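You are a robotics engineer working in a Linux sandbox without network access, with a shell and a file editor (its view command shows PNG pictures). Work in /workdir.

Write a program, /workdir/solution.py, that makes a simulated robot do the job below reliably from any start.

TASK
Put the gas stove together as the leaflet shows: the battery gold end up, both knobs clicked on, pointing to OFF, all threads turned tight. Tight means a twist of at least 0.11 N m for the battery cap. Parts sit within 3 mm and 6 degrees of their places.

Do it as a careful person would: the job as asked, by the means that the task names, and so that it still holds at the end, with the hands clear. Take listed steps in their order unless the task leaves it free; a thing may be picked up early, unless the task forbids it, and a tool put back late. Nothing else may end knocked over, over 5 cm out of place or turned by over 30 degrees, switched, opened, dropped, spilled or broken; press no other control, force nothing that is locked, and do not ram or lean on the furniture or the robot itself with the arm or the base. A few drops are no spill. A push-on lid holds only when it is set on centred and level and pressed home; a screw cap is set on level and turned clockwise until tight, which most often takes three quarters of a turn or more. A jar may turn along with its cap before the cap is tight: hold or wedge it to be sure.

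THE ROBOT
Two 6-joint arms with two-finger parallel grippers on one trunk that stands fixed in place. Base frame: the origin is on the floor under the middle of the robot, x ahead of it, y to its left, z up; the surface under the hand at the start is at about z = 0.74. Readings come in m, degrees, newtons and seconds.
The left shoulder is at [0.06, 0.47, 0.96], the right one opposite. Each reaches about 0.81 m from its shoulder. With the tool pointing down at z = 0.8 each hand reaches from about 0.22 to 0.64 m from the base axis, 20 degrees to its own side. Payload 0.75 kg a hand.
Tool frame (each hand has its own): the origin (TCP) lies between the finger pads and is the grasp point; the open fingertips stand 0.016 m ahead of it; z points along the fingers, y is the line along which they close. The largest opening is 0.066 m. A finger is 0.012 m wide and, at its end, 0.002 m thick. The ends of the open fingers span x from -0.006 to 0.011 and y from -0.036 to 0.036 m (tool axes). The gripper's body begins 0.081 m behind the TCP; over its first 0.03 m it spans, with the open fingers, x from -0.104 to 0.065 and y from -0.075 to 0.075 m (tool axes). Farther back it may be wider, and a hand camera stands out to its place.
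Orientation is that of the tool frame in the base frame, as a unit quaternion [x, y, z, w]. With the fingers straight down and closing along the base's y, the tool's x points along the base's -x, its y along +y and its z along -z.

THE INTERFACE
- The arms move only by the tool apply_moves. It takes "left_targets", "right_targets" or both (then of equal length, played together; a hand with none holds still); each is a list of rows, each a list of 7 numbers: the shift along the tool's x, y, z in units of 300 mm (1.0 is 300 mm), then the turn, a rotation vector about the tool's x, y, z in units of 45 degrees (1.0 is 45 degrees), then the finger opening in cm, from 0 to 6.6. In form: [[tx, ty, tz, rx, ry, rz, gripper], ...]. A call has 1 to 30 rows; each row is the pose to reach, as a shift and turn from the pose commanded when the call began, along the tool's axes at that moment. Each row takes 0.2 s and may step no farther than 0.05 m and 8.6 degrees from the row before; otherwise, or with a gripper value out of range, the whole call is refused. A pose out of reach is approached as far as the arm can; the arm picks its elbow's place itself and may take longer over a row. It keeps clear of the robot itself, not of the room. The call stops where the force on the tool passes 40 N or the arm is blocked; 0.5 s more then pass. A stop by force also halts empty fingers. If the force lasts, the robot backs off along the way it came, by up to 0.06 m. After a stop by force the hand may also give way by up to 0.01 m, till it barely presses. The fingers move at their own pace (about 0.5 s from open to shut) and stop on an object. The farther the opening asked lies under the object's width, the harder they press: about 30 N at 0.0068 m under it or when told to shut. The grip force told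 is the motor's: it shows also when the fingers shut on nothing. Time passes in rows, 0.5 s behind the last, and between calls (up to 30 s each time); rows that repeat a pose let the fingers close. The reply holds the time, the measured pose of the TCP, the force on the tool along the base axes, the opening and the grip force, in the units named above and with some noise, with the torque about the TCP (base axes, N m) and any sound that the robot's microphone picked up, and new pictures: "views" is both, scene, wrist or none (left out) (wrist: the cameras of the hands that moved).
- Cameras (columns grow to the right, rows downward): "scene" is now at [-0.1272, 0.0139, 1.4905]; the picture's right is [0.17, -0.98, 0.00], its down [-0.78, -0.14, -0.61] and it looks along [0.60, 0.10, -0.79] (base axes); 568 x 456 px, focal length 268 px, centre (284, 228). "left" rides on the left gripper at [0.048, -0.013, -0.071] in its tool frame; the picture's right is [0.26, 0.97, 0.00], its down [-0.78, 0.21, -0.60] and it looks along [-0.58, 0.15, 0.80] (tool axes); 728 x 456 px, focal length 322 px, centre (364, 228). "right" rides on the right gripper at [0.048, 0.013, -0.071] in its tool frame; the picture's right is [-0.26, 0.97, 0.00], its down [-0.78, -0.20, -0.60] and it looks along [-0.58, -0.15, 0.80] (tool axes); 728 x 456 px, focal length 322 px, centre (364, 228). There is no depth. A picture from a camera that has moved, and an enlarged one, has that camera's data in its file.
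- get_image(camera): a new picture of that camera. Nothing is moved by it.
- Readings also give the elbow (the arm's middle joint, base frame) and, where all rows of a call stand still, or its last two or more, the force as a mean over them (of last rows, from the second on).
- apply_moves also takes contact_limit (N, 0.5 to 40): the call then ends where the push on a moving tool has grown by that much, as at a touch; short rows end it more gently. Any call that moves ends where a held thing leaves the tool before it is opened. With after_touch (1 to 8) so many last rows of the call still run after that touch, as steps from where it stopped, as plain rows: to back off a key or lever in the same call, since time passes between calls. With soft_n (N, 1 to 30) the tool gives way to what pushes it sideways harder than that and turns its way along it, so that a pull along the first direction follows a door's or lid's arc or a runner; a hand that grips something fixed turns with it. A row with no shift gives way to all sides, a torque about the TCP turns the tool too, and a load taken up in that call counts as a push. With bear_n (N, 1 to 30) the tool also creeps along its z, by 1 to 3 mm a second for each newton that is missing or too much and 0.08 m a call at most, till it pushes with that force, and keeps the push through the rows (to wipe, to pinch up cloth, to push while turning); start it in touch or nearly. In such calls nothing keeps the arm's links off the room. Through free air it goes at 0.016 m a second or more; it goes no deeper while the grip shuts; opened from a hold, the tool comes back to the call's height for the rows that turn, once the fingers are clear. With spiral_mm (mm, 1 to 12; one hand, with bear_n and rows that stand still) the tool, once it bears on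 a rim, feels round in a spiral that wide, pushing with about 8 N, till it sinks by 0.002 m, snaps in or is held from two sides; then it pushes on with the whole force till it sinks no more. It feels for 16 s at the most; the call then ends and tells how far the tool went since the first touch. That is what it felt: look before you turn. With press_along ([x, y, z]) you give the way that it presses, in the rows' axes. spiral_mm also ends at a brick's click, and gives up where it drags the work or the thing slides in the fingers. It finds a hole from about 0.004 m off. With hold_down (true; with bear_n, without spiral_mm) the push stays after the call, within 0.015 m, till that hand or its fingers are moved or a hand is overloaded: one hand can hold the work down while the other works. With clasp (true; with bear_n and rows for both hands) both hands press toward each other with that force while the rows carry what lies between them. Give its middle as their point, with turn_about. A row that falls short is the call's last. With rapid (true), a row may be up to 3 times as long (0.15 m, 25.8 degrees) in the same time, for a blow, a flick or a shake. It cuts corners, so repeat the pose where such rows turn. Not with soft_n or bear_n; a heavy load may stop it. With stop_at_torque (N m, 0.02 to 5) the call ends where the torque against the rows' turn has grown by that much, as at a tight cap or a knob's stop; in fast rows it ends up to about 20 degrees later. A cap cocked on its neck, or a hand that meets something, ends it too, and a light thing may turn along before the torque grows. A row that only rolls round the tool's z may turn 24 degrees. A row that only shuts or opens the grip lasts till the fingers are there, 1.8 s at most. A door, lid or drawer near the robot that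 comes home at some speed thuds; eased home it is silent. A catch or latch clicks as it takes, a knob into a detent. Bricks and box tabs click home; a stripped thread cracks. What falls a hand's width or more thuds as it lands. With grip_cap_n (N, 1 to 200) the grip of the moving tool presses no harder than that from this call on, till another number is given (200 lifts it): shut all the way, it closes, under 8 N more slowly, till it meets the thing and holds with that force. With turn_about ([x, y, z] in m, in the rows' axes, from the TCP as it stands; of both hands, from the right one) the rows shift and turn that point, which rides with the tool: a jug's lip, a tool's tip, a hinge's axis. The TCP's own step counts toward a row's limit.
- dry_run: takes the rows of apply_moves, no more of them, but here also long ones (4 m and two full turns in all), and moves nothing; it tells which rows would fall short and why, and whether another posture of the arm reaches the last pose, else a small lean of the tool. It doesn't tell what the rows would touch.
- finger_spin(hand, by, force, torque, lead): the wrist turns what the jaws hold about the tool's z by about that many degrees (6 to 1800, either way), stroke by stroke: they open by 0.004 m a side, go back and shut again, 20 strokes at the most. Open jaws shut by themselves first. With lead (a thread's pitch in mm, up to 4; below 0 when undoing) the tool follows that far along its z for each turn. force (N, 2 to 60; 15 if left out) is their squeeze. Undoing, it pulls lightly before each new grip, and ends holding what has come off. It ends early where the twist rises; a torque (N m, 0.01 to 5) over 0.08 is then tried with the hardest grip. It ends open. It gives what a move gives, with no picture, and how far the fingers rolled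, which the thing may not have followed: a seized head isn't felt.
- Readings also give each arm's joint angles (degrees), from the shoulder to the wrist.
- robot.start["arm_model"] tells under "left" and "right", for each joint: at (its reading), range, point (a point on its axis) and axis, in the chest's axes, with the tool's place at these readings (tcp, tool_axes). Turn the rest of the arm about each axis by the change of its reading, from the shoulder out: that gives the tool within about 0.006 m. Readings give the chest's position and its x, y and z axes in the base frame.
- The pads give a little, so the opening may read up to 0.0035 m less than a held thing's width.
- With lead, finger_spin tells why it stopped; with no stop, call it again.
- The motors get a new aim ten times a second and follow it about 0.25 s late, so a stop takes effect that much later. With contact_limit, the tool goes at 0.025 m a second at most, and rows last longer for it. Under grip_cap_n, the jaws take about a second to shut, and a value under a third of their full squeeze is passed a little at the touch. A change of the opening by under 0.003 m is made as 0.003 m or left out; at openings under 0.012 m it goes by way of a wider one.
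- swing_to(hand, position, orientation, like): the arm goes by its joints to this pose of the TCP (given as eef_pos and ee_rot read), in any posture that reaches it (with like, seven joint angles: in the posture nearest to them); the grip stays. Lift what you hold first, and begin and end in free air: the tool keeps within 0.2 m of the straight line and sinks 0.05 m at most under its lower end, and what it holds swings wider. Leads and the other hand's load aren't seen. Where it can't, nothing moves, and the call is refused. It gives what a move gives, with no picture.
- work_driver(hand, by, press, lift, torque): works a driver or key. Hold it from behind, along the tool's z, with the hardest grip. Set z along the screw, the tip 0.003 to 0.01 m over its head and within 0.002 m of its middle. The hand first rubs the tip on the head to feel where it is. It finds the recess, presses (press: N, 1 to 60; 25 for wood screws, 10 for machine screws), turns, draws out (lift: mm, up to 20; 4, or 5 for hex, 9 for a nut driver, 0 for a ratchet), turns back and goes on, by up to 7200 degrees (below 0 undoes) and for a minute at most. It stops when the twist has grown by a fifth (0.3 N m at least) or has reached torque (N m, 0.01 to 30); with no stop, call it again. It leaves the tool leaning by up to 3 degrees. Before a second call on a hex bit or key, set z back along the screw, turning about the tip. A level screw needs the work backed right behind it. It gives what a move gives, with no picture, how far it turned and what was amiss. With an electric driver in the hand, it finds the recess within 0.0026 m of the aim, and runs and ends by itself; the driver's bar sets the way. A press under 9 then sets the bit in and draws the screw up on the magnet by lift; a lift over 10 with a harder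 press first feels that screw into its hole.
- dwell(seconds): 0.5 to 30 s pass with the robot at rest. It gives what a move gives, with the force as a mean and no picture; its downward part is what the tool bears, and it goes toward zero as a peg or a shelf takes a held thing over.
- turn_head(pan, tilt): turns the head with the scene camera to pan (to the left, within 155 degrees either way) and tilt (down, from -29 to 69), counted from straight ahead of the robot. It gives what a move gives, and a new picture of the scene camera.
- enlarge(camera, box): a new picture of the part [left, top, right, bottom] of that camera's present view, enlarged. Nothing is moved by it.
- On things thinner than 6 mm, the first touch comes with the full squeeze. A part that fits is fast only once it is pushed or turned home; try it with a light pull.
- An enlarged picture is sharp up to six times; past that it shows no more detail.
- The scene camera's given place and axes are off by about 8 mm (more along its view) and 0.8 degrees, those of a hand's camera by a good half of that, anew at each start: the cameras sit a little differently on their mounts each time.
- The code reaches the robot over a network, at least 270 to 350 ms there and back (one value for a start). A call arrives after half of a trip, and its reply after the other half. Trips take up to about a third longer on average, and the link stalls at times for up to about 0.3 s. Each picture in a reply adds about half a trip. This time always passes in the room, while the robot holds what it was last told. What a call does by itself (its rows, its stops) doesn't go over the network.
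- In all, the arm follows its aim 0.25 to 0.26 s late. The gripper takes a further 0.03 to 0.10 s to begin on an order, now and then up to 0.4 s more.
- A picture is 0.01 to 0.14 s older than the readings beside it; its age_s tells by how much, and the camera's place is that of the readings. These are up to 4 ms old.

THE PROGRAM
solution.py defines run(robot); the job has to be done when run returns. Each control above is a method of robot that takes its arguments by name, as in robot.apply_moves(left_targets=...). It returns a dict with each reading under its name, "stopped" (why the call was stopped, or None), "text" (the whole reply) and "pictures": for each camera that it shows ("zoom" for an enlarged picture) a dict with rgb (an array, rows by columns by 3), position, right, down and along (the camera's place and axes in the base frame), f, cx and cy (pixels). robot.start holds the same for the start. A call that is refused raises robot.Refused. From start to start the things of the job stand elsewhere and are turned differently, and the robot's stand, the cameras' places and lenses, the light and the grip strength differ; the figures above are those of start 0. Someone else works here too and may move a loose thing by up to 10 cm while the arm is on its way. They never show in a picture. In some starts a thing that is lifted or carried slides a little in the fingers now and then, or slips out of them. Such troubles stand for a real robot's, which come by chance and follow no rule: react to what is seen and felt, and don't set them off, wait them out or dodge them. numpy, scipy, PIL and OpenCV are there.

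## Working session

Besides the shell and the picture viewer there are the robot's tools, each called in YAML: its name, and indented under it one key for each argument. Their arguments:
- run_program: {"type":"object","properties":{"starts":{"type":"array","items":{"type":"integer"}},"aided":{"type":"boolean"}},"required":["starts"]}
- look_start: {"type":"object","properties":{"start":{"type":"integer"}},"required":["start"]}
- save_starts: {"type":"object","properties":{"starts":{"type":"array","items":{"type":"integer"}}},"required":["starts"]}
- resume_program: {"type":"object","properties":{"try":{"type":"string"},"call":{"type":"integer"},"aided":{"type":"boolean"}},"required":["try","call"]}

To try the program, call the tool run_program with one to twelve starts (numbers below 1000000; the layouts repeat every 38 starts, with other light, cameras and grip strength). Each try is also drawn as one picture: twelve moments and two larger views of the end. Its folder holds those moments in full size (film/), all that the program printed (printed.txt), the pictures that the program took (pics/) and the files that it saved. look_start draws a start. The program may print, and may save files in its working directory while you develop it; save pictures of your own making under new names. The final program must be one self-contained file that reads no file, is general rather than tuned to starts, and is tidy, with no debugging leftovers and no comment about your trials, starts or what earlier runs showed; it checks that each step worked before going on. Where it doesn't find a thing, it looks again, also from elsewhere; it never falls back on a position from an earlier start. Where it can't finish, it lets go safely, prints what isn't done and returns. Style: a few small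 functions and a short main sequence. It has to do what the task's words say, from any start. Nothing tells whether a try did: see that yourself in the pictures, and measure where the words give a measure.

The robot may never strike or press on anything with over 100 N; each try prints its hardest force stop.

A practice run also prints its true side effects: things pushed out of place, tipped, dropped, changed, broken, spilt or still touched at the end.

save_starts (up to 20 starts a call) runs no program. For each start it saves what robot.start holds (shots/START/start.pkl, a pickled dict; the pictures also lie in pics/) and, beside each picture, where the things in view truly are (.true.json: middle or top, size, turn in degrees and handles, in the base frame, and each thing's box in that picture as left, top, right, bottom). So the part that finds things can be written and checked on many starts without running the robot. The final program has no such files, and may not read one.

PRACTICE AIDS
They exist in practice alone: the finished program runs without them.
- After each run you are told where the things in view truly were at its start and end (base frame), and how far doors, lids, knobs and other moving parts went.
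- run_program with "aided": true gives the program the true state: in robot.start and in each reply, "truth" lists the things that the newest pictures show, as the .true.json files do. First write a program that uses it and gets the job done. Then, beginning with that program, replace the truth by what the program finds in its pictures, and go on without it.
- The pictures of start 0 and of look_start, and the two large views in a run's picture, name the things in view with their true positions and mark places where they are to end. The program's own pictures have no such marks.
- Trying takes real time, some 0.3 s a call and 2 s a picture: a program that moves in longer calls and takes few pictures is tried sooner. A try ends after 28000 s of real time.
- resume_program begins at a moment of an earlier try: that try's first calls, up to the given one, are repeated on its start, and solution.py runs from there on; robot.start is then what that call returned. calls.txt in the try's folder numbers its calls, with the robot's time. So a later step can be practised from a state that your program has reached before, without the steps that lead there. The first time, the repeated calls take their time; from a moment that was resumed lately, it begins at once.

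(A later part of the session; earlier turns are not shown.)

```bash
cd /workdir && cat src/3_pictures.py src/3b_search.py src/4_arm.py
```

```text
# ---------------------------------------------------------------- pictures

def camera_pose(picture):
    T = shift(*picture["position"])
    axes = np.stack([picture["right"], picture["down"], picture["along"]], 1)
    T[:3, :3] = Rotation.from_matrix(axes).as_matrix()
    return T


class View:
    """A picture with the best known pose of its camera."""

    def __init__(self, picture, pose):
        self.pose, self.f = pose, picture["f"]
        self.centre = np.array([picture["cx"], picture["cy"]])
        self.rgb = picture["rgb"]
        self.tone = cv2.GaussianBlur(np.sqrt(self.rgb.astype(np.float32) + 4), (0, 0), 0.8)
        self.clear = np.pad(np.ones(np.subtract(self.rgb.shape[:2], 6), np.uint8), 3)
        self.slopes = {}

    def pixel(self, points):
        p = carry(inv(self.pose), points)
        return p[..., :2] / np.maximum(p[..., 2:], 1e-3) * self.f + self.centre

    def ground(self, pixels, z):
        rays = np.insert((pixels - self.centre) / self.f, 2, 1, axis=-1) @ self.pose[:3, :3].T
        return self.pose[:3, 3] + rays * (z - self.pose[2, 3]) / np.minimum(rays[..., 2:], -1e-6)

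    def sample(self, image, pixels):
        grid = np.float32(pixels - 0.5).reshape(-1, pixels.shape[-2], 2)
        values = cv2.remap(image, grid, None, cv2.INTER_LINEAR)
        return values.reshape(pixels.shape[:-1] + image.shape[2:])

    def shows(self, points, patch=1):
        pixels = np.clip(self.pixel(points), 0, np.subtract(self.clear.shape[::-1], 1)).astype(int)
        return (self.clear & patch)[pixels[..., 1], pixels[..., 0]] > 0

    def normals(self, T, edges):
        at = self.pixel(carry(T, edges[:, :3]))
        along = self.pixel(carry(T, edges[:, :3] + 1e-4 * edges[:, 3:6])) - at
        along /= norm(along, axis=1, keepdims=True) + 1e-12
        return at, along @ [[0, 1], [-1, 0]]

    def nearest_edges(self, T, edges, reach):
        """For each sample the place, normal and strength of the picture's edge next to it, and whether it is in view."""
        at, across = self.normals(T, edges)
        steps = np.arange(-reach - 1, reach + 1.1, 0.5)
        comb = at[:, None] + steps[:, None] * across[:, None]
        lanes = [self.sample(self.tone, comb + k * across[:, None, ::-1] * [1, -1]) for k in (-1, 0, 1)]
        slope = sum(lane[:, 2:] - lane[:, :-2] for lane in lanes) / 3
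        size = norm(slope, axis=2) / 1.73 * (slope.sum(2) * edges[:, 6:7] >= 0)
        peak = (size[:, 1:-1] >= size[:, 2:]) & (size[:, 1:-1] > size[:, :-2])
        strength = peak * np.maximum(size[:, 1:-1] - norm(lanes[2] - lanes[0], axis=2)[:, 2:-2] / 1.73 - 0.05, 0)
        rows, best = np.arange(len(at)), (strength * np.exp(-0.5 * (steps[2:-2] / (0.6 * reach)) ** 2)).argmax(1)
        a, b, c = (size[rows, best + k] for k in range(3))
        offset = steps[best + 2] + np.clip(0.25 * (a - c) / np.minimum(a - 2 * b + c, -1e-6), -0.5, 0.5)
        seen = self.sample(self.clear, comb[:, [0, len(steps) // 2, -1]]).all(1)
        return at + offset[:, None] * across, across, strength[rows, best] * seen, seen

    def hide(self, points):
        """Leaves out the part of the picture that lies behind the hull of the points."""
        hull = cv2.convexHull(np.int32(np.clip(self.pixel(points), -9000, 9000)))
        cv2.polylines(cv2.fillConvexPoly(self.clear, hull, 0), [hull], True, 0, 5)
        self.slopes = {}

    def changes(self, before, points):
        """The points that lie in each of the largest patches in which the picture differs from an earlier one."""
        changed = np.uint8(cv2.GaussianBlur(abs(self.tone - before.tone).max(2), (0, 0), 1) > 0.7)
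        contours = cv2.findContours(cv2.dilate(changed, np.ones((7, 7))), cv2.RETR_EXTERNAL, cv2.CHAIN_APPROX_SIMPLE)[0]
        patches = [cv2.fillConvexPoly(0 * changed, cv2.convexHull(contour), 1) for contour in contours]
        inside = [self.shows(points, patch) for patch in sorted(patches, key=np.count_nonzero, reverse=True)[:12]]
        return [some for some in inside if some.any()][:4]

    def blur(self, T, size):
        """A length at the pose T in pixels, to the nearest half."""
        return round(2 * float(np.clip(size * self.f / norm(T[:3, 3] - self.pose[:3, 3]), 0.5, 4))) / 2

    def scan(self, T, edges, offsets, blur):
        """How well the picture's edges follow the given ones (the silhouette most), for each offset of the pose T."""
        if blur not in self.slopes:
            tone = cv2.GaussianBlur(self.tone, (0, 0), blur)
            dx, dy = (cv2.Sobel(tone, -1, *way) * (blur + 0.8) / 8 for way in ((1, 0), (0, 1)))
            xx, yy, xy = (dx * dx).mean(2), (dy * dy).mean(2), (dx * dy).mean(2)
            self.slopes[blur] = np.dstack([xx - yy, 2 * xy]) * (self.clear / (xx + yy + 0.03))[..., None]
        across = self.normals(T, edges)[1]
        doubled = np.stack([across[:, 0] ** 2 - across[:, 1] ** 2, 2 * across[:, 0] * across[:, 1]], 1)
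        pixels = self.pixel(carry(T, edges[:, :3]) + offsets[:, None])
        return np.average((self.sample(self.slopes[blur], pixels) * doubled).sum(2), 1, 1 + edges[:, 7])

    def holes(self):
        """Places on the hob's plane of dark round spots as large as the holes for the pan supports."""
        grey = self.tone.mean(2) ** 2
        dark = grey < 0.55 * cv2.morphologyEx(grey, cv2.MORPH_CLOSE, np.ones((45, 45), np.uint8))
        found = []
        for contour in cv2.findContours(np.uint8(dark), cv2.RETR_LIST, cv2.CHAIN_APPROX_NONE)[0]:
            rim = self.ground(contour[:, 0] + 0.5, HOB)
            radii = norm(rim - rim.mean(0), axis=1)
            if len(rim) > 7 and 0.0022 < radii.mean() < 0.0065 and radii.std() < 0.25 * radii.mean():
                found.append(rim.mean(0))
        return np.reshape(found, (-1, 3))


def fit(view, outline, T, slack, reaches=(5, 3, 2, 2)):
    """Moves the pose T, within its slack, until the outline lies on the view's edges.

    Returns the pose, its information matrix and the share of the outline that was found.
    """
    start, x, prior = T, np.zeros(6), np.diag(np.maximum(slack, 1e-6) ** -2.0)
    for reach in reaches:
        edges = outline(carry(inv(T), view.pose[:3, 3]))
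        found, across, strength, seen = view.nearest_edges(T, edges, reach)
        weight = np.minimum(strength / 0.3, 1)
        miss, *moved = [((view.pixel(carry(start @ twist(x + dx), edges[:, :3])) - found) * across).sum(1)
                        for dx in np.vstack([np.zeros(6), 1e-5 * np.eye(6)])]
        J, dx = (moved - miss).T / 1e-5, np.zeros(6)
        for scale in reach * np.array([1, 0.5, 0.3, 0.25, 0.25]):
            w = weight / (1 + ((miss + J @ dx) / scale) ** 2) ** 2
            information = J.T @ (J * w[:, None]) + prior
            dx = -np.linalg.solve(information, J.T @ (w * miss) + prior @ x)
        x = x + dx
        T = start @ twist(x)
    return T, information, (weight * (abs(miss + J @ dx) < 1)).sum() / max(seen.sum(), 1)


def support_of(view, outline, T):
    """The share of the outline, or of its silhouette alone, that the view shows at the pose T."""
    edges = outline(carry(inv(T), view.pose[:3, 3]))
    _, _, strength, seen = view.nearest_edges(T, edges, 1)
    return max(np.minimum(strength[some] / 0.15, 1).sum() / max(seen[some].sum(), 0.3 * some.sum(), 1)
               for some in (edges[:, 7] > 0, edges[:, 7] >= 0))


def refine(view, outline, poses, offsets, slack):
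    """The best fit of the outline from among the poses with their offsets, and how well it is seen."""
    def doubt(T):
        return 15 * abs(T[2, 3] - poses[0][2, 3])

    outlines = [outline(carry(inv(T), view.pose[:3, 3])) for T in poses]
    coarse, fine = view.blur(poses[0], 0.0008), view.blur(poses[0], 0.0003)
    scores = np.array([view.scan(T, edges[::1 + len(edges) // 200], offsets, coarse) for T, edges in zip(poses, outlines)])
    scores -= 10 * abs(offsets[:, 2])
    nudges, starts = grid(*[np.linspace(-0.001, 0.001, 5)] * 3) * (np.ptp(offsets, axis=0) > 0), []
    while len(starts) < 10 and scores.max() > -1:
        k, j = np.unravel_index(scores.argmax(), scores.shape)
        closer = view.scan(poses[k], outlines[k], offsets[j] + nudges, fine)
        start = shift(*offsets[j] + nudges[closer.argmax()]) @ poses[k]
        starts.append((doubt(start) - closer.max(), start))
        scores[k, norm(offsets - offsets[j], axis=1) < 0.0024] = -1
    fits = [fit(view, outline, T, slack, (3, 2, 2))[0] for _, T in sorted(starts, key=lambda entry: entry[0])[:3]]
    return max(((T, support_of(view, outline, T)) for T in fits), key=lambda entry: entry[1] - doubt(entry[0]))


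def match_holes(view, stove, reach):
    """The stove's pose as this view has it, roughly, from the holes in its top."""
    spots, holes = view.holes(), carry(stove, HOLES)
    guesses = [s - h for s in spots for h in holes if norm(s - h) < reach]
    if not guesses:
        return stove, 0

    def gaps(guess):
        return norm(spots[:, None] - holes - guess, axis=2)

    guess = max(guesses, key=lambda g: np.exp(-(gaps(g).min(0) / 0.015) ** 2).sum() - 0.3 * norm(g) / reach)
    paired = gaps(guess).min(0) < 0.03
    pixels = view.pixel(spots[gaps(guess).argmin(0)[paired]])
    eye = view.pose

    def moved(x):
        return shift(*guess) @ eye @ twist(x) @ inv(eye) @ stove

    def misfit(x):
        return np.r_[(view.pixel(carry(moved(x), HOLES[paired])) - pixels).ravel(), x[:3] / 0.01, x[3:] / 0.05]

    result = least_squares(misfit, np.zeros(6), loss="soft_l1")
    return moved(result.x), int((norm(result.fun[:-6].reshape(-1, 2), axis=1) < 4).sum())


def locate_stove(view, stove, reach):
    """The bare stove's pose, its information matrix, the share of its edges seen and the number of holes."""
    rough, holes = match_holes(view, stove, reach)
    return *fit(view, bare_hob, rough, [0.01] * 3 + [0.05] * 3, (8, 5, 3, 2, 2)), holes


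def table_view(robot, overview, pose):
    """The head camera's enlarged pictures of the table, joined into one."""
    height, width = overview["rgb"].shape[:2]
    corners = View(overview, pose).pixel([(x, y, TABLE) for x in (0.2, 0.92) for y in (-0.68, 0.72)])
    left, top = np.maximum(corners.min(0), 0).astype(int)
    right, bottom = np.minimum(corners.max(0), (width, height)).astype(int)
    w, h = width / ZOOM, height / ZOOM
    joined = {"rgb": np.zeros((ZOOM * height, ZOOM * width, 3), np.uint8)}
    joined.update({key: ZOOM * overview[key] for key in ("f", "cx", "cy")})
    for u in np.linspace(left, right - w, int(np.ceil((right - left) / (w - 4)))):
        for v in np.linspace(top, bottom - h, int(np.ceil((bottom - top) / (h - 4)))):
            tile = robot.enlarge(camera="scene", box=[u, v, u + w, v + h])["pictures"]["zoom"]
            k = joined["f"] / tile["f"]
            warp = np.array([[k, 0, joined["cx"] - k * (tile["cx"] - 0.5) - 0.5],
                             [0, k, joined["cy"] - k * (tile["cy"] - 0.5) - 0.5]])
            cv2.warpAffine(tile["rgb"], warp, (ZOOM * width, ZOOM * height), joined["rgb"], cv2.INTER_LINEAR,
                           cv2.BORDER_TRANSPARENT)
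    return View(joined, pose)


# ---------------------------------------------------------------- finding the parts

# share: how much of the outline is seen, from 0 to 1; evidence: how many more of its samples are seen than lacking.
Sighting = namedtuple("Sighting", "pose share evidence")


def painted(view, kind, poses):
    """For each pose the share of the part's top, as far as it is in view, that has the part's colour."""
    colour, radius, height = kind.paint
    points = carry_all(poses, np.vstack([circle(0, 0, height, radius, 12)]
                                        + [circle(0, 0, 0, kind.shape.radius + gap, 8) for gap in (0.012, 0.035)])[:, :3])
    tone = view.sample(view.tone, view.pixel(points)) + 0.1
    top, around, shown = tone[:, :12], np.quantile(tone[:, 12:].max(2), 0.8, axis=1, keepdims=True), view.shows(points[:, :12])
    red, brass = top[..., 0] > 1.38 * top[..., 1], top[..., 1] > 1.35 * top[..., 2]
    plain, level = ~red & ~brass, top.max(2) / around
    fitting = {"red": red, "brass": brass & ~red, "black": plain & (level < 0.75), "grey": plain & (level > 0.62)}[colour]
    return (fitting & shown).sum(1) / np.maximum(shown.sum(1), 3)


def knob_mark(view, T):
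    """The knob's pose, turned to where its white line is, and how plainly the line shows."""
    poses = [shift(*offset) @ T @ turn("z", angle) for angle in range(0, 360, 4)
             for offset in grid((-0.0015, 0, 0.0015), (-0.0015, 0, 0.0015), [0])]
    spots = grid((0.0065, 0.0095, 0.0125), (-0.0036, 0, 0.0036), [KNOB.height])
    tone = view.sample(view.tone, view.pixel(carry_all(poses, spots))).min(2).reshape(-1, 3, 3)
    contrast = (np.log(tone[..., 1] + 0.1) - np.log(tone[..., ::2].max(2) + 0.1)).mean(1)
    return poses[contrast.argmax()], contrast.max()


def match(view, kind, T, radius, height=0.0, tilt=0.005, floor=-1.0, turns=(-6, -3, 0, 3, 6)):
    """How the view shows this kind of part near the pose T."""
    span = np.arange(-radius, radius + 1e-6, 0.0015)
    offsets = grid(span, span, np.arange(-height, height + 1e-6, 0.0015))
    slack = [0.003, 0.003, max(height / 3, 0.0003), tilt, tilt, 0.1 * bool(kind.period)]
    poses = [T @ turn("z", angle) for angle in (turns if kind.period else [0])]
    pose, share = refine(view, lambda eye: kind.shape.outline(eye, floor), poses, offsets, slack)
    if kind.shape in (KNOB, *CAPS) and lean(pose) < 30:
        marked, contrast = knob_mark(view, pose)
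        if kind.shape is KNOB and abs(wrap(heading(marked) - heading(pose))) > 10:
            pose, share = refine(view, KNOB.outline, [marked @ turn("z", a) for a in (-4, 0, 4)], offsets[:1] * 0, slack)
        share *= 1.0 if (contrast > 0.25) == (kind.shape is KNOB) else 0.5
    _, _, strength, seen = view.nearest_edges(pose, kind.shape.outline(carry(inv(pose), view.pose[:3, 3]), floor), 1)
    return Sighting(pose, share * min(painted(view, kind, [pose])[0] / 0.6, 1),
                    np.minimum(strength / 0.15, 1).sum() - seen.sum() / 2)


def ways_to_lie(shape):
    """Resting poses with the shape's axis in all directions; the wide rings only come to lean."""
    step = 90 / np.ceil(max(shape.radius, shape.height / 2) / 0.0042)
    return [shape.resting(azimuth, tip) for tip in np.arange(0, 55 if shape.radius > 0.05 else 181, step)
            for azimuth in np.linspace(0, 360, int(360 / step * np.sin(np.radians(tip))) + 1, endpoint=False)]


def search(view, kind, spots, fallen=False):
    """The likeliest sightings of this kind of part among the spots: upright or, if fallen, lying in any way."""
    shape, ways = kind.shape, np.array(ways_to_lie(kind.shape) if fallen else [np.eye(4)])
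    if len(spots) and not fallen:
        poses = np.tile(np.eye(4), (len(spots), 1, 1))
        poses[:, :3, 3] = spots
        spots = spots[np.concatenate([painted(view, kind, some) for some in np.array_split(poses, 1 + len(poses) // 9000)]) > 0.4]
    tiles = np.unique(np.round(spots[:, :2] / (0.08 + 2 * shape.radius * fallen)), axis=0, return_inverse=True)[1].ravel()
    scores, found = np.zeros((len(ways), len(spots)), np.float32), []
    for tile in np.unique(tiles):
        middle = spots[tiles == tile].mean(0)
        for k, pose in enumerate(shift(*middle) @ ways):
            edges = shape.outline(carry(inv(pose), view.pose[:3, 3]))
            edges = edges[edges[:, 2] < 0.024] if shape in (KNOB, SUPPORT) else edges
            scores[k, tiles == tile] = view.scan(pose, edges[::1 + len(edges) // 70], spots[tiles == tile] - middle,
                                                 view.blur(pose, 0.0015))
    while len(found) < 8 + 6 * fallen and scores.max(initial=0) > 0.1:
        k, j = np.unravel_index(scores.argmax(), scores.shape)
        found.append(match(view, kind, shift(*spots[j]) @ ways[k], 0.006, 0.0075 * fallen, 0.005 + 0.15 * fallen,
                           turns=np.arange(24) * kind.period / 24))
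        alike = norm(ways[:, :3, 2] - ways[k, :3, 2], axis=1) < 0.01 / shape.radius
        scores[np.ix_(alike, norm(spots - spots[j], axis=1) < 0.012 + shape.radius / 2 * (not fallen))] = 0
    return found


# ---------------------------------------------------------------- arms

FRICTION = np.array([0.21, 0.7, 0.35, 0.12, 0.03, 0.25])     # degrees by which a moving joint trails its aim


class Arm:
    """One arm, driven in true poses: its joint offsets, sag and friction are made up for."""

    def __init__(self, robot, side):
        self.robot, self.side = robot, side
        self.offsets, self.mount_error, self.trail = np.zeros((3, 6))
        self.grip, self.droop, self.sightings, self.fingertips = OPEN, np.zeros(3), [], None
        self.held = None                # the pose of the part in the fingers, in the tool's frame
        self.snapped = False
        self.take(robot.start)
        self.mount = inv(self.read) @ camera_pose(robot.start["pictures"][side])
        self.anchor()

    def take(self, reply):
        self.reply = reply
        self.read = shift(*reply[self.side + "_eef_pos"])
        self.read[:3, :3] = Rotation.from_quat(reply[self.side + "_ee_rot"]).as_matrix()
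        self.joints = inverse(self.side, self.read)
        self.width = reply[self.side + "_width"]
        self.force = np.array(reply[self.side + "_wrist_force"])
        self.torque = reply[self.side + "_wrist_torque"][2]
        self.snapped |= "snap" in reply["text"].partition("heard:")[2]

    @property
    def pose(self):
        return forward(self.side, self.joints + self.offsets)

    def sag(self, q):
        reach = forward(self.side, q) @ [0, 0, -0.1, 1]
        return np.array([0, 2.3 * norm(reach[:2] - shoulder(self.side)[:2]), 0.6, 0, 0.1, 0])

    def anchor(self):
        """An absolute command to stay, after which the arm's aim is known again."""
        self.aim, self.wanted = forward(self.side, self.joints - self.sag(self.joints)), self.joints
        try:
            self.take(self.robot.swing_to(hand=self.side, position=self.aim[:3, 3].tolist(),
                                          orientation=Rotation.from_matrix(self.aim[:3, :3]).as_quat().tolist()))
            self.adrift = False
        except self.robot.Refused:
            self.adrift = True

    def send(self, aims, **options):
        """Plays the aims, 30 at a time."""
        for first in range(0, len(aims), 30):
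            steps = [untwist(inv(self.aim) @ aim) for aim in aims[first:first + 30]]
            rows = [[*map(float, s[:3] / 0.3), *map(float, np.degrees(s[3:]) / 45), 100 * self.grip] for s in steps]
            self.take(self.robot.apply_moves(**{self.side + "_targets": rows}, **options))
            self.aim = aims[first:first + 30][-1]
            if self.reply["stopped"]:
                note("STOPPED", self.reply["stopped"])
                self.aim, self.wanted = self.read, self.joints
                raise Trouble(self.reply["stopped"])
            if "out of reach" in self.reply["text"]:
                note("OUT OF REACH", self.reply["text"][-200:])
                self.anchor()
                raise Trouble("a pose was out of reach")

    def move(self, *goals, step=0.035, angle=7.0, rest=0, learn=0.0, **options):
        """Straight from goal to goal; the share learn of the miss at the end is made up for from then on."""
        aims, pose = [self.aim], shift(*self.droop) @ forward(self.side, self.wanted + self.offsets)
        for goal in goals:
            for pose in [eased(self.side, T) for T in between(pose, goal, step, angle)]:
                q = inverse(self.side, shift(*-self.droop) @ pose) - self.offsets
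                self.trail, self.wanted = np.clip(self.trail + 4 * (q - self.wanted), -FRICTION, FRICTION), q
                aims += between(aims[-1], forward(self.side, q - self.sag(q) + self.trail), 0.048, 8.4)
        self.send(aims[1:] + aims[-1:] * rest, **options)
        self.droop = np.clip(self.droop + learn * (self.pose - pose)[:3, 3], -0.012, 0.012)

    def settle(self, goal, within=0.001, tries=4):
        """Goes to a goal close by and mends the miss."""
        for _ in range(tries):
            self.move(goal, step=0.008, angle=3, learn=0.6)
            if norm((self.pose - goal)[:3, 3] * [1, 1, 0.5]) < within:
                break
        note("  settle", _ + 1, (self.pose - goal)[:3, 3] * 1e3)

    def set_grip(self, width, **options):
        self.grip = max(width, 0.0)
        self.send([self.aim] * 3, **options)

    def look(self, with_fingers=False):
        picture = self.robot.get_image(camera=self.side)["pictures"][self.side]
        view = View(picture, self.pose @ self.mount @ twist(self.mount_error))
        for side in () if with_fingers else (1, -1):
            knuckle = grid((-0.022, 0.027), side * (self.width / 2 + np.array([0, 0.038])), (-0.05, -0.037))
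            for points in finger(self.width, side, (-0.0005, 0.055)), knuckle:
                view.hide(carry(self.pose, points))
        return view


def parked(side):
    return tool((0.30, 0.47 * SIDE[side], 1.13))


def sight_fingers(arm, view):
    """Measures where the camera sits from the open fingers in its picture."""
    edges = np.vstack([finger_edges(1), finger_edges(-1)])
    nominal = view.pose @ inv(arm.mount)
    fits = [fit(view, lambda eye: edges, nominal @ shift(*offset), [0.005] * 3 + [0.003] * 3, (20, 10, 5, 3, 2))
            for offset in grid((-0.005, 0, 0.005), (-0.003, 0.003), (-0.006, 0, 0.006))]
    pose, _, share = max(fits, key=lambda result: result[2])
    note("fingers", arm.side, share, untwist(inv(nominal) @ pose)[:3] * 1e3)
    if share > 0.6:
        arm.fingertips = list(carry(inv(view.pose) @ pose, (0.004, 0, 0.016)))


def sight_stove(arm, stove):
    view = arm.look()
    pose, information, share, holes = locate_stove(view, stove, 0.055)
    note("  hob", holes, share, (pose - stove)[:3, 3] * 1e3)
    trusted = holes >= 3 or holes >= 1 and share > 0.45
    if trusted:
        about_tool = inv(pose) @ arm.pose
        play = [untwist(about_tool @ twist(v) @ inv(about_tool)) for v in np.diag([0.0005] * 3 + [0.0015] * 3)]
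        whiten = inv(np.linalg.cholesky(inv(information) + np.transpose(play) @ play))
        arm.sightings.append((arm.joints, inv(view.pose) @ pose, whiten))
    return trusted


def calibrate(arms, stove):
    """Joint offsets, camera mounts and the stove's place that explain what the hands' cameras saw."""
    def unpack(x):
        for k, arm in enumerate(arms):
            arm.offsets, arm.mount_error = x[12 * k:12 * k + 6], x[12 * k + 6:12 * k + 12]
        return shift(x[-3], x[-2], HOB) @ turn("z", x[-1])

    def misfit(x):
        placed, out = unpack(x), [(x - mean) / spread]
        for arm in arms:
            mount = arm.mount @ twist(arm.mount_error)
            if arm.fingertips:
                out.append((carry(mount, arm.fingertips) - (0.004, 0, 0.016)) / 0.0005)
            for q, seen, whiten in arm.sightings:
                out.append(whiten @ untwist(inv(forward(arm.side, q + arm.offsets) @ mount @ seen) @ placed))
        return np.concatenate(out)

    spread = np.r_[np.tile([1, 1, 1, 2, 2, 3] + [0.005] * 3 + [0.005] * 3, len(arms)), 0.02, 0.02, 1]
    mean = np.r_[np.zeros(12 * len(arms)), stove[:2, 3], heading(stove)]
    start = np.r_[np.concatenate([np.r_[arm.offsets, arm.mount_error] for arm in arms]), mean[-3:]]
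    return unpack(least_squares(misfit, start, x_scale=spread, loss="soft_l1", max_nfev=15).x)
```

```bash
cd /workdir && cat src/5_bench.py
```

```text
# ---------------------------------------------------------------- the bench

class Part:
    def __init__(self, name, pose):
        self.name, self.kind, self.pose, self.fitted = name, KINDS[name], pose, False


def on_hob(T):
    return shift(T[0, 3], T[1, 3], HOB) @ turn("z", heading(T))


def gripping(hold, tilt):
    """The tool's pose in the frame of the part that it holds."""
    half, t = (hold.high - hold.low) / 2, np.radians(tilt)
    back = np.clip((half - 0.005 * abs(np.sin(t))) / abs(np.cos(t)), 0.001, 0.008)
    return (turn("z", hold.angle) @ tool((hold.along, hold.across, hold.low + half), 0, tilt)
            @ shift(-0.0039 + 0.076 * back, 0, back - 0.016))


def outward(grip):
    """The way in which the hand leaves a part, in the part's frame: along its axis unless it is held from the side."""
    return -grip[:3, 2] if abs(grip[2, 2]) < 0.4 else np.array([0, 0, -np.sign(grip[2, 2])])


def depth_of(grip, shape):
    """How far the fingers have to go that way to be clear of the part."""
    return (shape.edges[:, :3] @ outward(grip)).max() - (carry(grip, finger(0, 1, [0])) @ outward(grip)).min()


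def viewing(grip, shape):
    """The pose from which the hand looks at a part before it takes it and after it has let go."""
    away = 0.02 + shape.radius / 4
    return shift(*away * outward(grip)) @ grip @ shift(z=-away)


Plan = namedtuple("Plan", "arm hold tilt grip source target direct")


class Bench:
    """The arms, the stove and the parts, as far as they are known."""

    def __init__(self, robot):
        self.robot, self.parts, self.failures = robot, [], []
        self.arms = [Arm(robot, side) for side in SIDE]
        self.overview, self.stove = robot.start["pictures"]["scene"], None
        self.eye = None                 # the head camera's pose, as it is to the stove

    def find_stove(self):
        """Finds the stove with the head camera, and sets the arms and all cameras right by it."""
        for arm in self.arms:
            arm.move(parked(arm.side))
        for tilt in (None, 52, 45, 60):
            if tilt:
                self.overview = self.robot.turn_head(pan=0, tilt=tilt)["pictures"]["scene"]
            view = table_view(self.robot, self.overview, camera_pose(self.overview))
            seen, _, _, holes = locate_stove(view, shift(0.5, 0, HOB), 0.4)
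            if holes >= 6:
                break
        else:
            raise Trouble("the stove is not in sight")
        self.stove = on_hob(seen)
        for arm, burners in zip(self.arms, (BURNERS, BURNERS[::-1])):
            self.survey(arm, carry(self.stove, np.pad(burners, ((0, 0), (0, 1)))))
        self.eye = self.stove @ inv(seen) @ view.pose

    def survey(self, arm, burners):
        """Looks at the near and the far burner from several sides to learn how the arm and its camera are off."""
        for far, back, up, swing, tilt in ((0, 0.12, 0.17, 0, 0), (0, 0.10, 0.11, 50, 0), (0, 0.10, 0.11, -50, 0),
                                           (0, 0.11, 0.05, 0, 40), (0, 0.07, 0.20, 20, -15), (0, 0.10, 0.07, -25, 15),
                                           (0, 0.08, 0.08, 25, 5), (1, 0.16, 0.10, 0, 25), (1, 0.10, 0.06, 15, 42),
                                           (1, 0.12, 0.07, -25, 35)):
            burner = burners[far]
            azimuth = bearing(arm.side, burner) + swing
            arm.move(tool(burner + carry(turn("z", azimuth), (-back, 0, up)), azimuth, tilt), rest=1)
            if not arm.fingertips:
                sight_fingers(arm, arm.look(with_fingers=True))
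                self.stove = calibrate(self.arms, self.stove)
            if sight_stove(arm, self.stove):
                self.stove = calibrate(self.arms, self.stove)
        arm.move(shift(z=0.1) @ arm.pose, parked(arm.side))
        note(arm.side, len(arm.sightings), arm.offsets, arm.mount_error[:3] * 1e3, np.degrees(arm.mount_error[3:]), self.stove[:3, 3] * 1e3)

    def missing(self):
        names = [part.name for part in self.parts]
        return [name for name in KINDS if names.count(name) < sum(name == step for step, _ in STEPS)]

    def ground(self):
        """Spots on the hob and on the table round it, 3 mm apart."""
        x, y = grid(np.arange(-0.32, 0.48, 0.003), np.arange(-0.645, 0.65, 0.003)).T
        hob = (abs(x) < 0.135) & (abs(y) < 0.25)
        spots = carry(self.stove, np.c_[x, y, np.where(hob, 0, TABLE - HOB)])
        return spots[(hob | (x < 0.1) | (abs(y + 0.03) > 0.27)) & (spots[:, 0] > 0.19)]

    def take_stock(self, view, reach):
        """Adds the missing parts that the view shows upright on the table."""
        view.hide(grid((0.16, 0.182), (-0.6, 0.6), [0.83]))
        view.hide(carry(self.stove, grid((-0.135, 0.135), (-0.25, 0.25), (-0.06, 0))))
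        spots = self.ground()
        spots = spots[(spots[:, 2] < HOB - 0.01) & view.shows(spots + [0, 0, 0.02]) & (norm(spots - view.pose[:3, 3], axis=1) < reach)]
        found = [(seen, name) for name in self.missing() for seen in search(view, KINDS[name], spots) if seen.share > 0.6]
        for seen, name in sorted(found, key=lambda entry: -entry[0].evidence):
            if name in self.missing() and all(apart(seen.pose, part.pose) > 0.7 * (KINDS[name].shape.radius + part.kind.shape.radius)
                                              for part in self.parts):
                self.parts.append(Part(name, upright(seen.pose)))
                note("found", name, seen.share, seen.evidence, seen.pose[:3, 3] * 1e3)

    def seat(self, name, place):
        return self.stove @ shift(*place, KINDS[name].seat) @ turn("z", 45 * (KINDS[name].shape is SUPPORT))

    def head_view(self, point=None):
        """The head camera's picture, enlarged round the point if one is given, with both arms out of the way."""
        for arm in self.arms:
            self.park(arm)
        if point is None:
            return View(self.robot.get_image(camera="scene")["pictures"]["scene"], self.eye)
        u, v = View(self.overview, self.eye).pixel(point)
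        return View(self.robot.enlarge(camera="scene", box=[u - 47, v - 38, u + 47, v + 38])["pictures"]["zoom"], self.eye)

    def hand_view(self, point, shape):
        """The nearer hand's picture of a place, from as low as is safe."""
        arm = min(self.arms, key=lambda arm: norm(shoulder(arm.side) - point))
        azimuth = bearing(arm.side, point)
        for up in np.arange(0.04 + 1.3 * shape.radius + shape.height / 2, 0.3, 0.015):
            goal = eased(arm.side, tool(point + carry(turn("z", azimuth), (-0.2 * up, 0, up)), azimuth))
            if self.clearance(carry(goal, hand_points(OPEN))) > 0.035:
                break
        arm.grip = OPEN
        self.travel(arm, goal)
        return arm.look()

    def trace(self, part, seat, before):
        """Seeks a part after a mishap, however it lies: where the head camera's picture has changed, and where it was."""
        kind, ground, view = part.kind, self.ground(), self.head_view()
        spots = np.vstack([ground + [0, 0, z] for z in np.arange(0, 0.04 - kind.shape.radius / 4, 0.012)])
        middles = spots + [0, 0, kind.shape.height / 2]
        twins = [other.pose for other in self.parts if other is not part and other.kind.paint[0] == kind.paint[0]
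                 and (other.name == part.name or not other.fitted)]
        for near in view.changes(before, middles) + [norm(middles - kind.shape.bounds(part.pose)[0], axis=1) < 0.03]:
            if not near.any():
                continue
            view = self.hand_view(np.median(spots[near], 0), kind.shape)
            found = search(view, kind, spots[near & view.shows(middles)], fallen=True)
            if norm(spots[near, :2] - seat[:2, 3], axis=1).min() < 0.01:
                found.append(match(view, kind, seat, 0.006, 0.003, 0.1, kind.entry - kind.seat, np.arange(24) * kind.period / 24))
            found = [seen for seen in found if seen.share > 0.55 and all(apart(seen.pose, twin) > 0.015 for twin in twins)]
            note("trace", part.name, near.sum(), np.median(spots[near], 0) * 1e3, [(round(s.share, 2), round(s.evidence), round(lean(s.pose))) for s in sorted(found, key=lambda s: -s.evidence)[:3]])
            keep(view, part.name, spots[near & view.shows(middles)], seat)
            if found:
                part.pose = steadied(max(found, key=lambda seen: seen.evidence).pose)
                note("  at", kind.shape.bounds(part.pose)[0] * 1e3, lean(part.pose))
                return
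        self.parts.remove(part)

    def find(self, name, seat):
        """The loose part of this name that lies best for the seat, if any; one that is missing is sought first."""
        if name in self.missing():
            for arm in self.arms:
                self.park(arm)
            self.take_stock(table_view(self.robot, self.overview, self.eye), 2.0)
        for angle, arm in itertools.product((-65, -30, 10), self.arms):
            if name in self.missing():
                azimuth = angle * SIDE[arm.side]
                self.travel(arm, tool(carry(shift(*shoulder(arm.side)) @ turn("z", azimuth), (0.27, 0, 0.02)), azimuth, -12))
                self.take_stock(arm.look(), 0.5)
        side = np.sign(seat[1, 3] - self.stove[1, 3])
        return max((part for part in self.parts if part.name == name and not part.fitted), default=None,
                   key=lambda part: side * part.pose[1, 3] + (part.pose[2, 3] > TABLE + 0.02 or lean(part.pose) > 3))

    def clearance(self, points, *spared):
        """The least distance (over the last but one axis) of the points from all but the things at the spared places."""
        x, y, z = np.moveaxis(carry(inv(self.stove), points), -1, 0)
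        gaps = [z + HOB - TABLE, np.maximum(points[..., 0] - 0.18, points[..., 2] - 0.83), 0.65 - y,
                np.maximum.reduce([abs(x) - 0.135, abs(y) - 0.25, z]),
                np.maximum.reduce([0.18 + 0.3 * z - x, abs(y + 0.03) - 0.26, z - 0.2])]
        fixtures = [(WELL, 0.017, 0.012), ((0.1, -0.26), 0.02, -0.02)]
        fixtures += [(place, 0.01, 0.02) for place in BURNERS] + [(place, 0.003, 0.013) for place in STEMS]
        things = [(carry(self.stove, (*place, 0)), radius, HOB + height, False) for place, radius, height in fixtures]
        things += [(*part.kind.shape.bounds(part.pose), part.kind.shape is DRIP and lean(part.pose) < 3) for part in self.parts]
        for middle, radius, top, dish in things:
            if all(norm(middle[:2] - other[:2]) > 0.012 for other in spared):
                beside = np.hypot(points[..., 0] - middle[0], points[..., 1] - middle[1]) - radius
                gaps.append(np.maximum(abs(beside) - 0.003 if dish else beside, points[..., 2] - top))
        return np.minimum.reduce(gaps).min(-1)

    def stance(self, arm, part, grip, opening, pose, sweep):
        """The cost of the best way to hold the part at this pose, and the pose spun accordingly."""
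        shape, period = part.kind.shape, part.kind.period
        first = 0 if period or lean(pose) > 3 else bearing(arm.side, pose[:3, 3]) - facing(pose @ grip)
        frames = pose @ np.array([turn("z", first + angle) for angle in range(0, 360, period or 15)])
        tools = frames @ grip
        frames = frames[(tools[:, 2, 2] < -0.48) & (norm(tools[:, :3, 3] - HAND * tools[:, :3, 2] - shoulder(arm.side), axis=1) < 0.596)]
        if not len(frames):
            return np.inf, pose
        grips = [turn("z", -sweep) @ grip, turn("z", sweep) @ grip, shift(*0.03 * outward(grip)) @ grip, viewing(grip, shape)]
        points = np.vstack([carry(T, hand_points(opening)) for T in grips[1 - bool(sweep):2] + grips[3:]])
        room = self.clearance(carry_all(frames, points), shape.bounds(pose)[0], shape.bounds(part.pose)[0])
        costs = [(roll(arm.side, T) / 120) ** 2 + ((180 - lean(T)) / 40) ** 2 for T in frames @ grip] + 300 * np.maximum(0.012 - room, 0)
        best = np.inf, pose
        for k in np.argsort(costs):
            if room[k] > 0.002 and costs[k] < best[0]:
                cost = costs[k] + max(strain(arm.side, frames[k] @ T) for T in grips)
                best = min(best, (cost, frames[k]), key=lambda entry: entry[0])
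        return best

    def halts(self, part):
        """Poses on the hob and on the table in which the part can be put down on its way, or turned up if it has fallen."""
        shape, period = part.kind.shape, part.kind.period
        spots = [(x, y, 0) for x, y in grid((-0.09, -0.03), np.arange(-0.18, 0.19, 0.06))
                 if x - shape.radius > -0.132 and abs(y) + shape.radius < 0.245]
        spots += [(x, y, TABLE - HOB) for x, y in grid([-0.205], np.arange(-0.24, 0.25, 0.06)) if shape.radius < 0.04]
        spots += [(x, y, TABLE - HOB) for x, y in grid((-0.12, 0), (-0.45, -0.37, 0.37, 0.45))]
        dishes = [other.pose for other in self.parts if other.kind.shape is DRIP and other is not part]
        spots = [self.stove @ shift(*spot) for spot in spots]
        spin = np.degrees(np.arctan2(part.pose[2, 1], -part.pose[2, 0])) * bool(period)
        ways = [shape.resting(azimuth, tip, spin * bool(tip)) for tip in (0, 90, 180) if tip < lean(part.pose) + 35
                for azimuth in range(0, 360 if tip == 90 else period or 1, 60 if period == 360 else 45)]
        return [spot @ way for spot in spots if all(apart(spot, dish) > 0.066 for dish in dishes) for way in ways
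                if self.clearance(carry(shift(z=0.012) @ spot @ way, shape.edges[:, :3]), shape.bounds(part.pose)[0]) > 0.0115]

    def route(self, part, seat):
        """The first carry of the easiest way to the seat: straight there, or by way of halts and new holds."""
        choices = [(arm, hold, tilt) for arm in self.arms for hold in part.kind.holds for tilt in hold.tilts]
        extra = [hold.cost + 0.8 * (hold.across * SIDE[arm.side] > 0.01) + 1.5 * self.failures.count((part.name, arm, hold, tilt))
                 for arm, hold, tilt in choices]
        grips = [gripping(hold, tilt) for _, hold, tilt in choices]

        def stances(pose, sweep=0):
            return [self.stance(arm, part, grip, hold.opening, pose, sweep) for (arm, hold, _), grip in zip(choices, grips)]

        table = [stances(part.pose), stances(seat, 20 * (part.kind.shape is LID))]
        if min(take[0] + put[0] + more for take, put, more in zip(*table, extra)) > 5:
            table += [stances(halt) for halt in self.halts(part)]
        costs = np.array([[cost for cost, _ in row] for row in table])
        places = np.array([row[0][1][:2, 3] for row in table])
        legs = np.array([(row + costs + extra).min(1) for row in costs]) + norm(places[:, None] - places, axis=2)
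        onward = np.where(np.arange(len(table)) == 1, 0, np.inf)
        for _ in range(4):
            onward[2:] = 3 + (legs + onward).min(1)[2:]
        stop = (legs[0] + onward).argmin()
        if legs[0, stop] + onward[stop] == np.inf:
            raise Trouble("no hand can get at it")
        k = (costs[0] + costs[stop] + extra).argmin()
        note("plan", part.name, choices[k][0].side, "direct" if stop == 1 else "relay", round(legs[0, stop] + onward[stop], 1), choices[k][1][:3], choices[k][2], table[0][k][1][:3, 3] * 1e3, round(lean(table[0][k][1])), table[stop][k][1][:3, 3] * 1e3, round(lean(table[stop][k][1])))
        return Plan(*choices[k], grips[k], table[0][k][1], table[stop][k][1], stop == 1)

    def park(self, arm):
        if apart(arm.pose, parked(arm.side)) > 0.03 or arm.pose[2, 3] < 1.1:
            self.glide(arm, parked(arm.side))

    def travel(self, arm, goal, part=None):
        self.park(self.arms[self.arms[0] is arm])
        self.glide(arm, goal, part)

    def course(self, arm, goal):
        """Poses on the way to the goal: round the leaflet, and turning the way that the wrist allows."""
        corners = [arm.pose, goal]
        for k, end in enumerate([arm.pose, goal]):
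            x, y, _ = carry(inv(self.stove), end[:3, 3])
            if x > 0.08 and abs(y) > 0.25 and apart(arm.pose, goal) > 0.15:
                corners.insert(1 if k == 0 else -1, shift(0.05 - x) @ end)
        path = [arm.pose]
        for A, B in zip(corners, corners[1:]):
            swing = roll(arm.side, B) + bearing(arm.side, B[:3, 3]) - roll(arm.side, A) - bearing(arm.side, A[:3, 3])
            unswung = shift(*B[:3, 3]) @ turn("z", -swing) @ shift(*-B[:3, 3]) @ B
            steps = between(A, unswung, min(0.025, max(apart(A, B), 0.001) * 10 / max(abs(swing), 1)), 7)
            path += [shift(*T[:3, 3]) @ turn("z", swing * (k + 1) / len(steps)) @ shift(*-T[:3, 3]) @ T
                     for k, T in enumerate(steps)]
        return path

    def glide(self, arm, goal, part=None):
        """Up, across and down to the goal. A part is carried low over what lies under it, so that it cannot fall far."""
        path, points, spared = self.course(arm, goal), hand_points(OPEN), []
        floor = np.array([T[2, 3] for T in path])
        if part:
            edges = part.kind.shape.edges
            points = np.vstack([hand_points(arm.width), carry(arm.held, edges[::1 + len(edges) // 120, :3])])
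            spared, floor = [part.kind.shape.bounds(part.pose)[0]], np.r_[floor[0] + 0.02, np.full(len(path) - 2, floor.min()), floor[-1]]
        rises = np.arange(0, 0.25, 0.005)
        cloud = carry_all([eased(arm.side, shift(z=z - T[2, 3]) @ T) for T, z in zip(path, floor)], points)
        room = np.array([self.clearance(cloud + [0, 0, rise + 0.004 * bool(part)], *spared) for rise in rises])
        aloft = self.clearance(cloud + np.maximum(HOB + 0.09 - cloud[..., 2:].min(1, keepdims=True), 0) * [0, 0, 1], *spared)
        tight = room < np.minimum(0.018, aloft - 0.002)
        heights = floor + ((rises + 0.005)[:, None] * tight).max(0)
        if part:
            heights = grey_closing(maximum_filter1d(heights, 3, mode="nearest"), 4, mode="nearest")
        else:
            heights = np.maximum(floor, min(max(heights[tight.any(0)], default=0), 1.0))
        arm.move(*[shift(z=z - T[2, 3]) @ T for T, z in zip(path, heights)], goal)
        if arm.adrift:
            arm.anchor()
```

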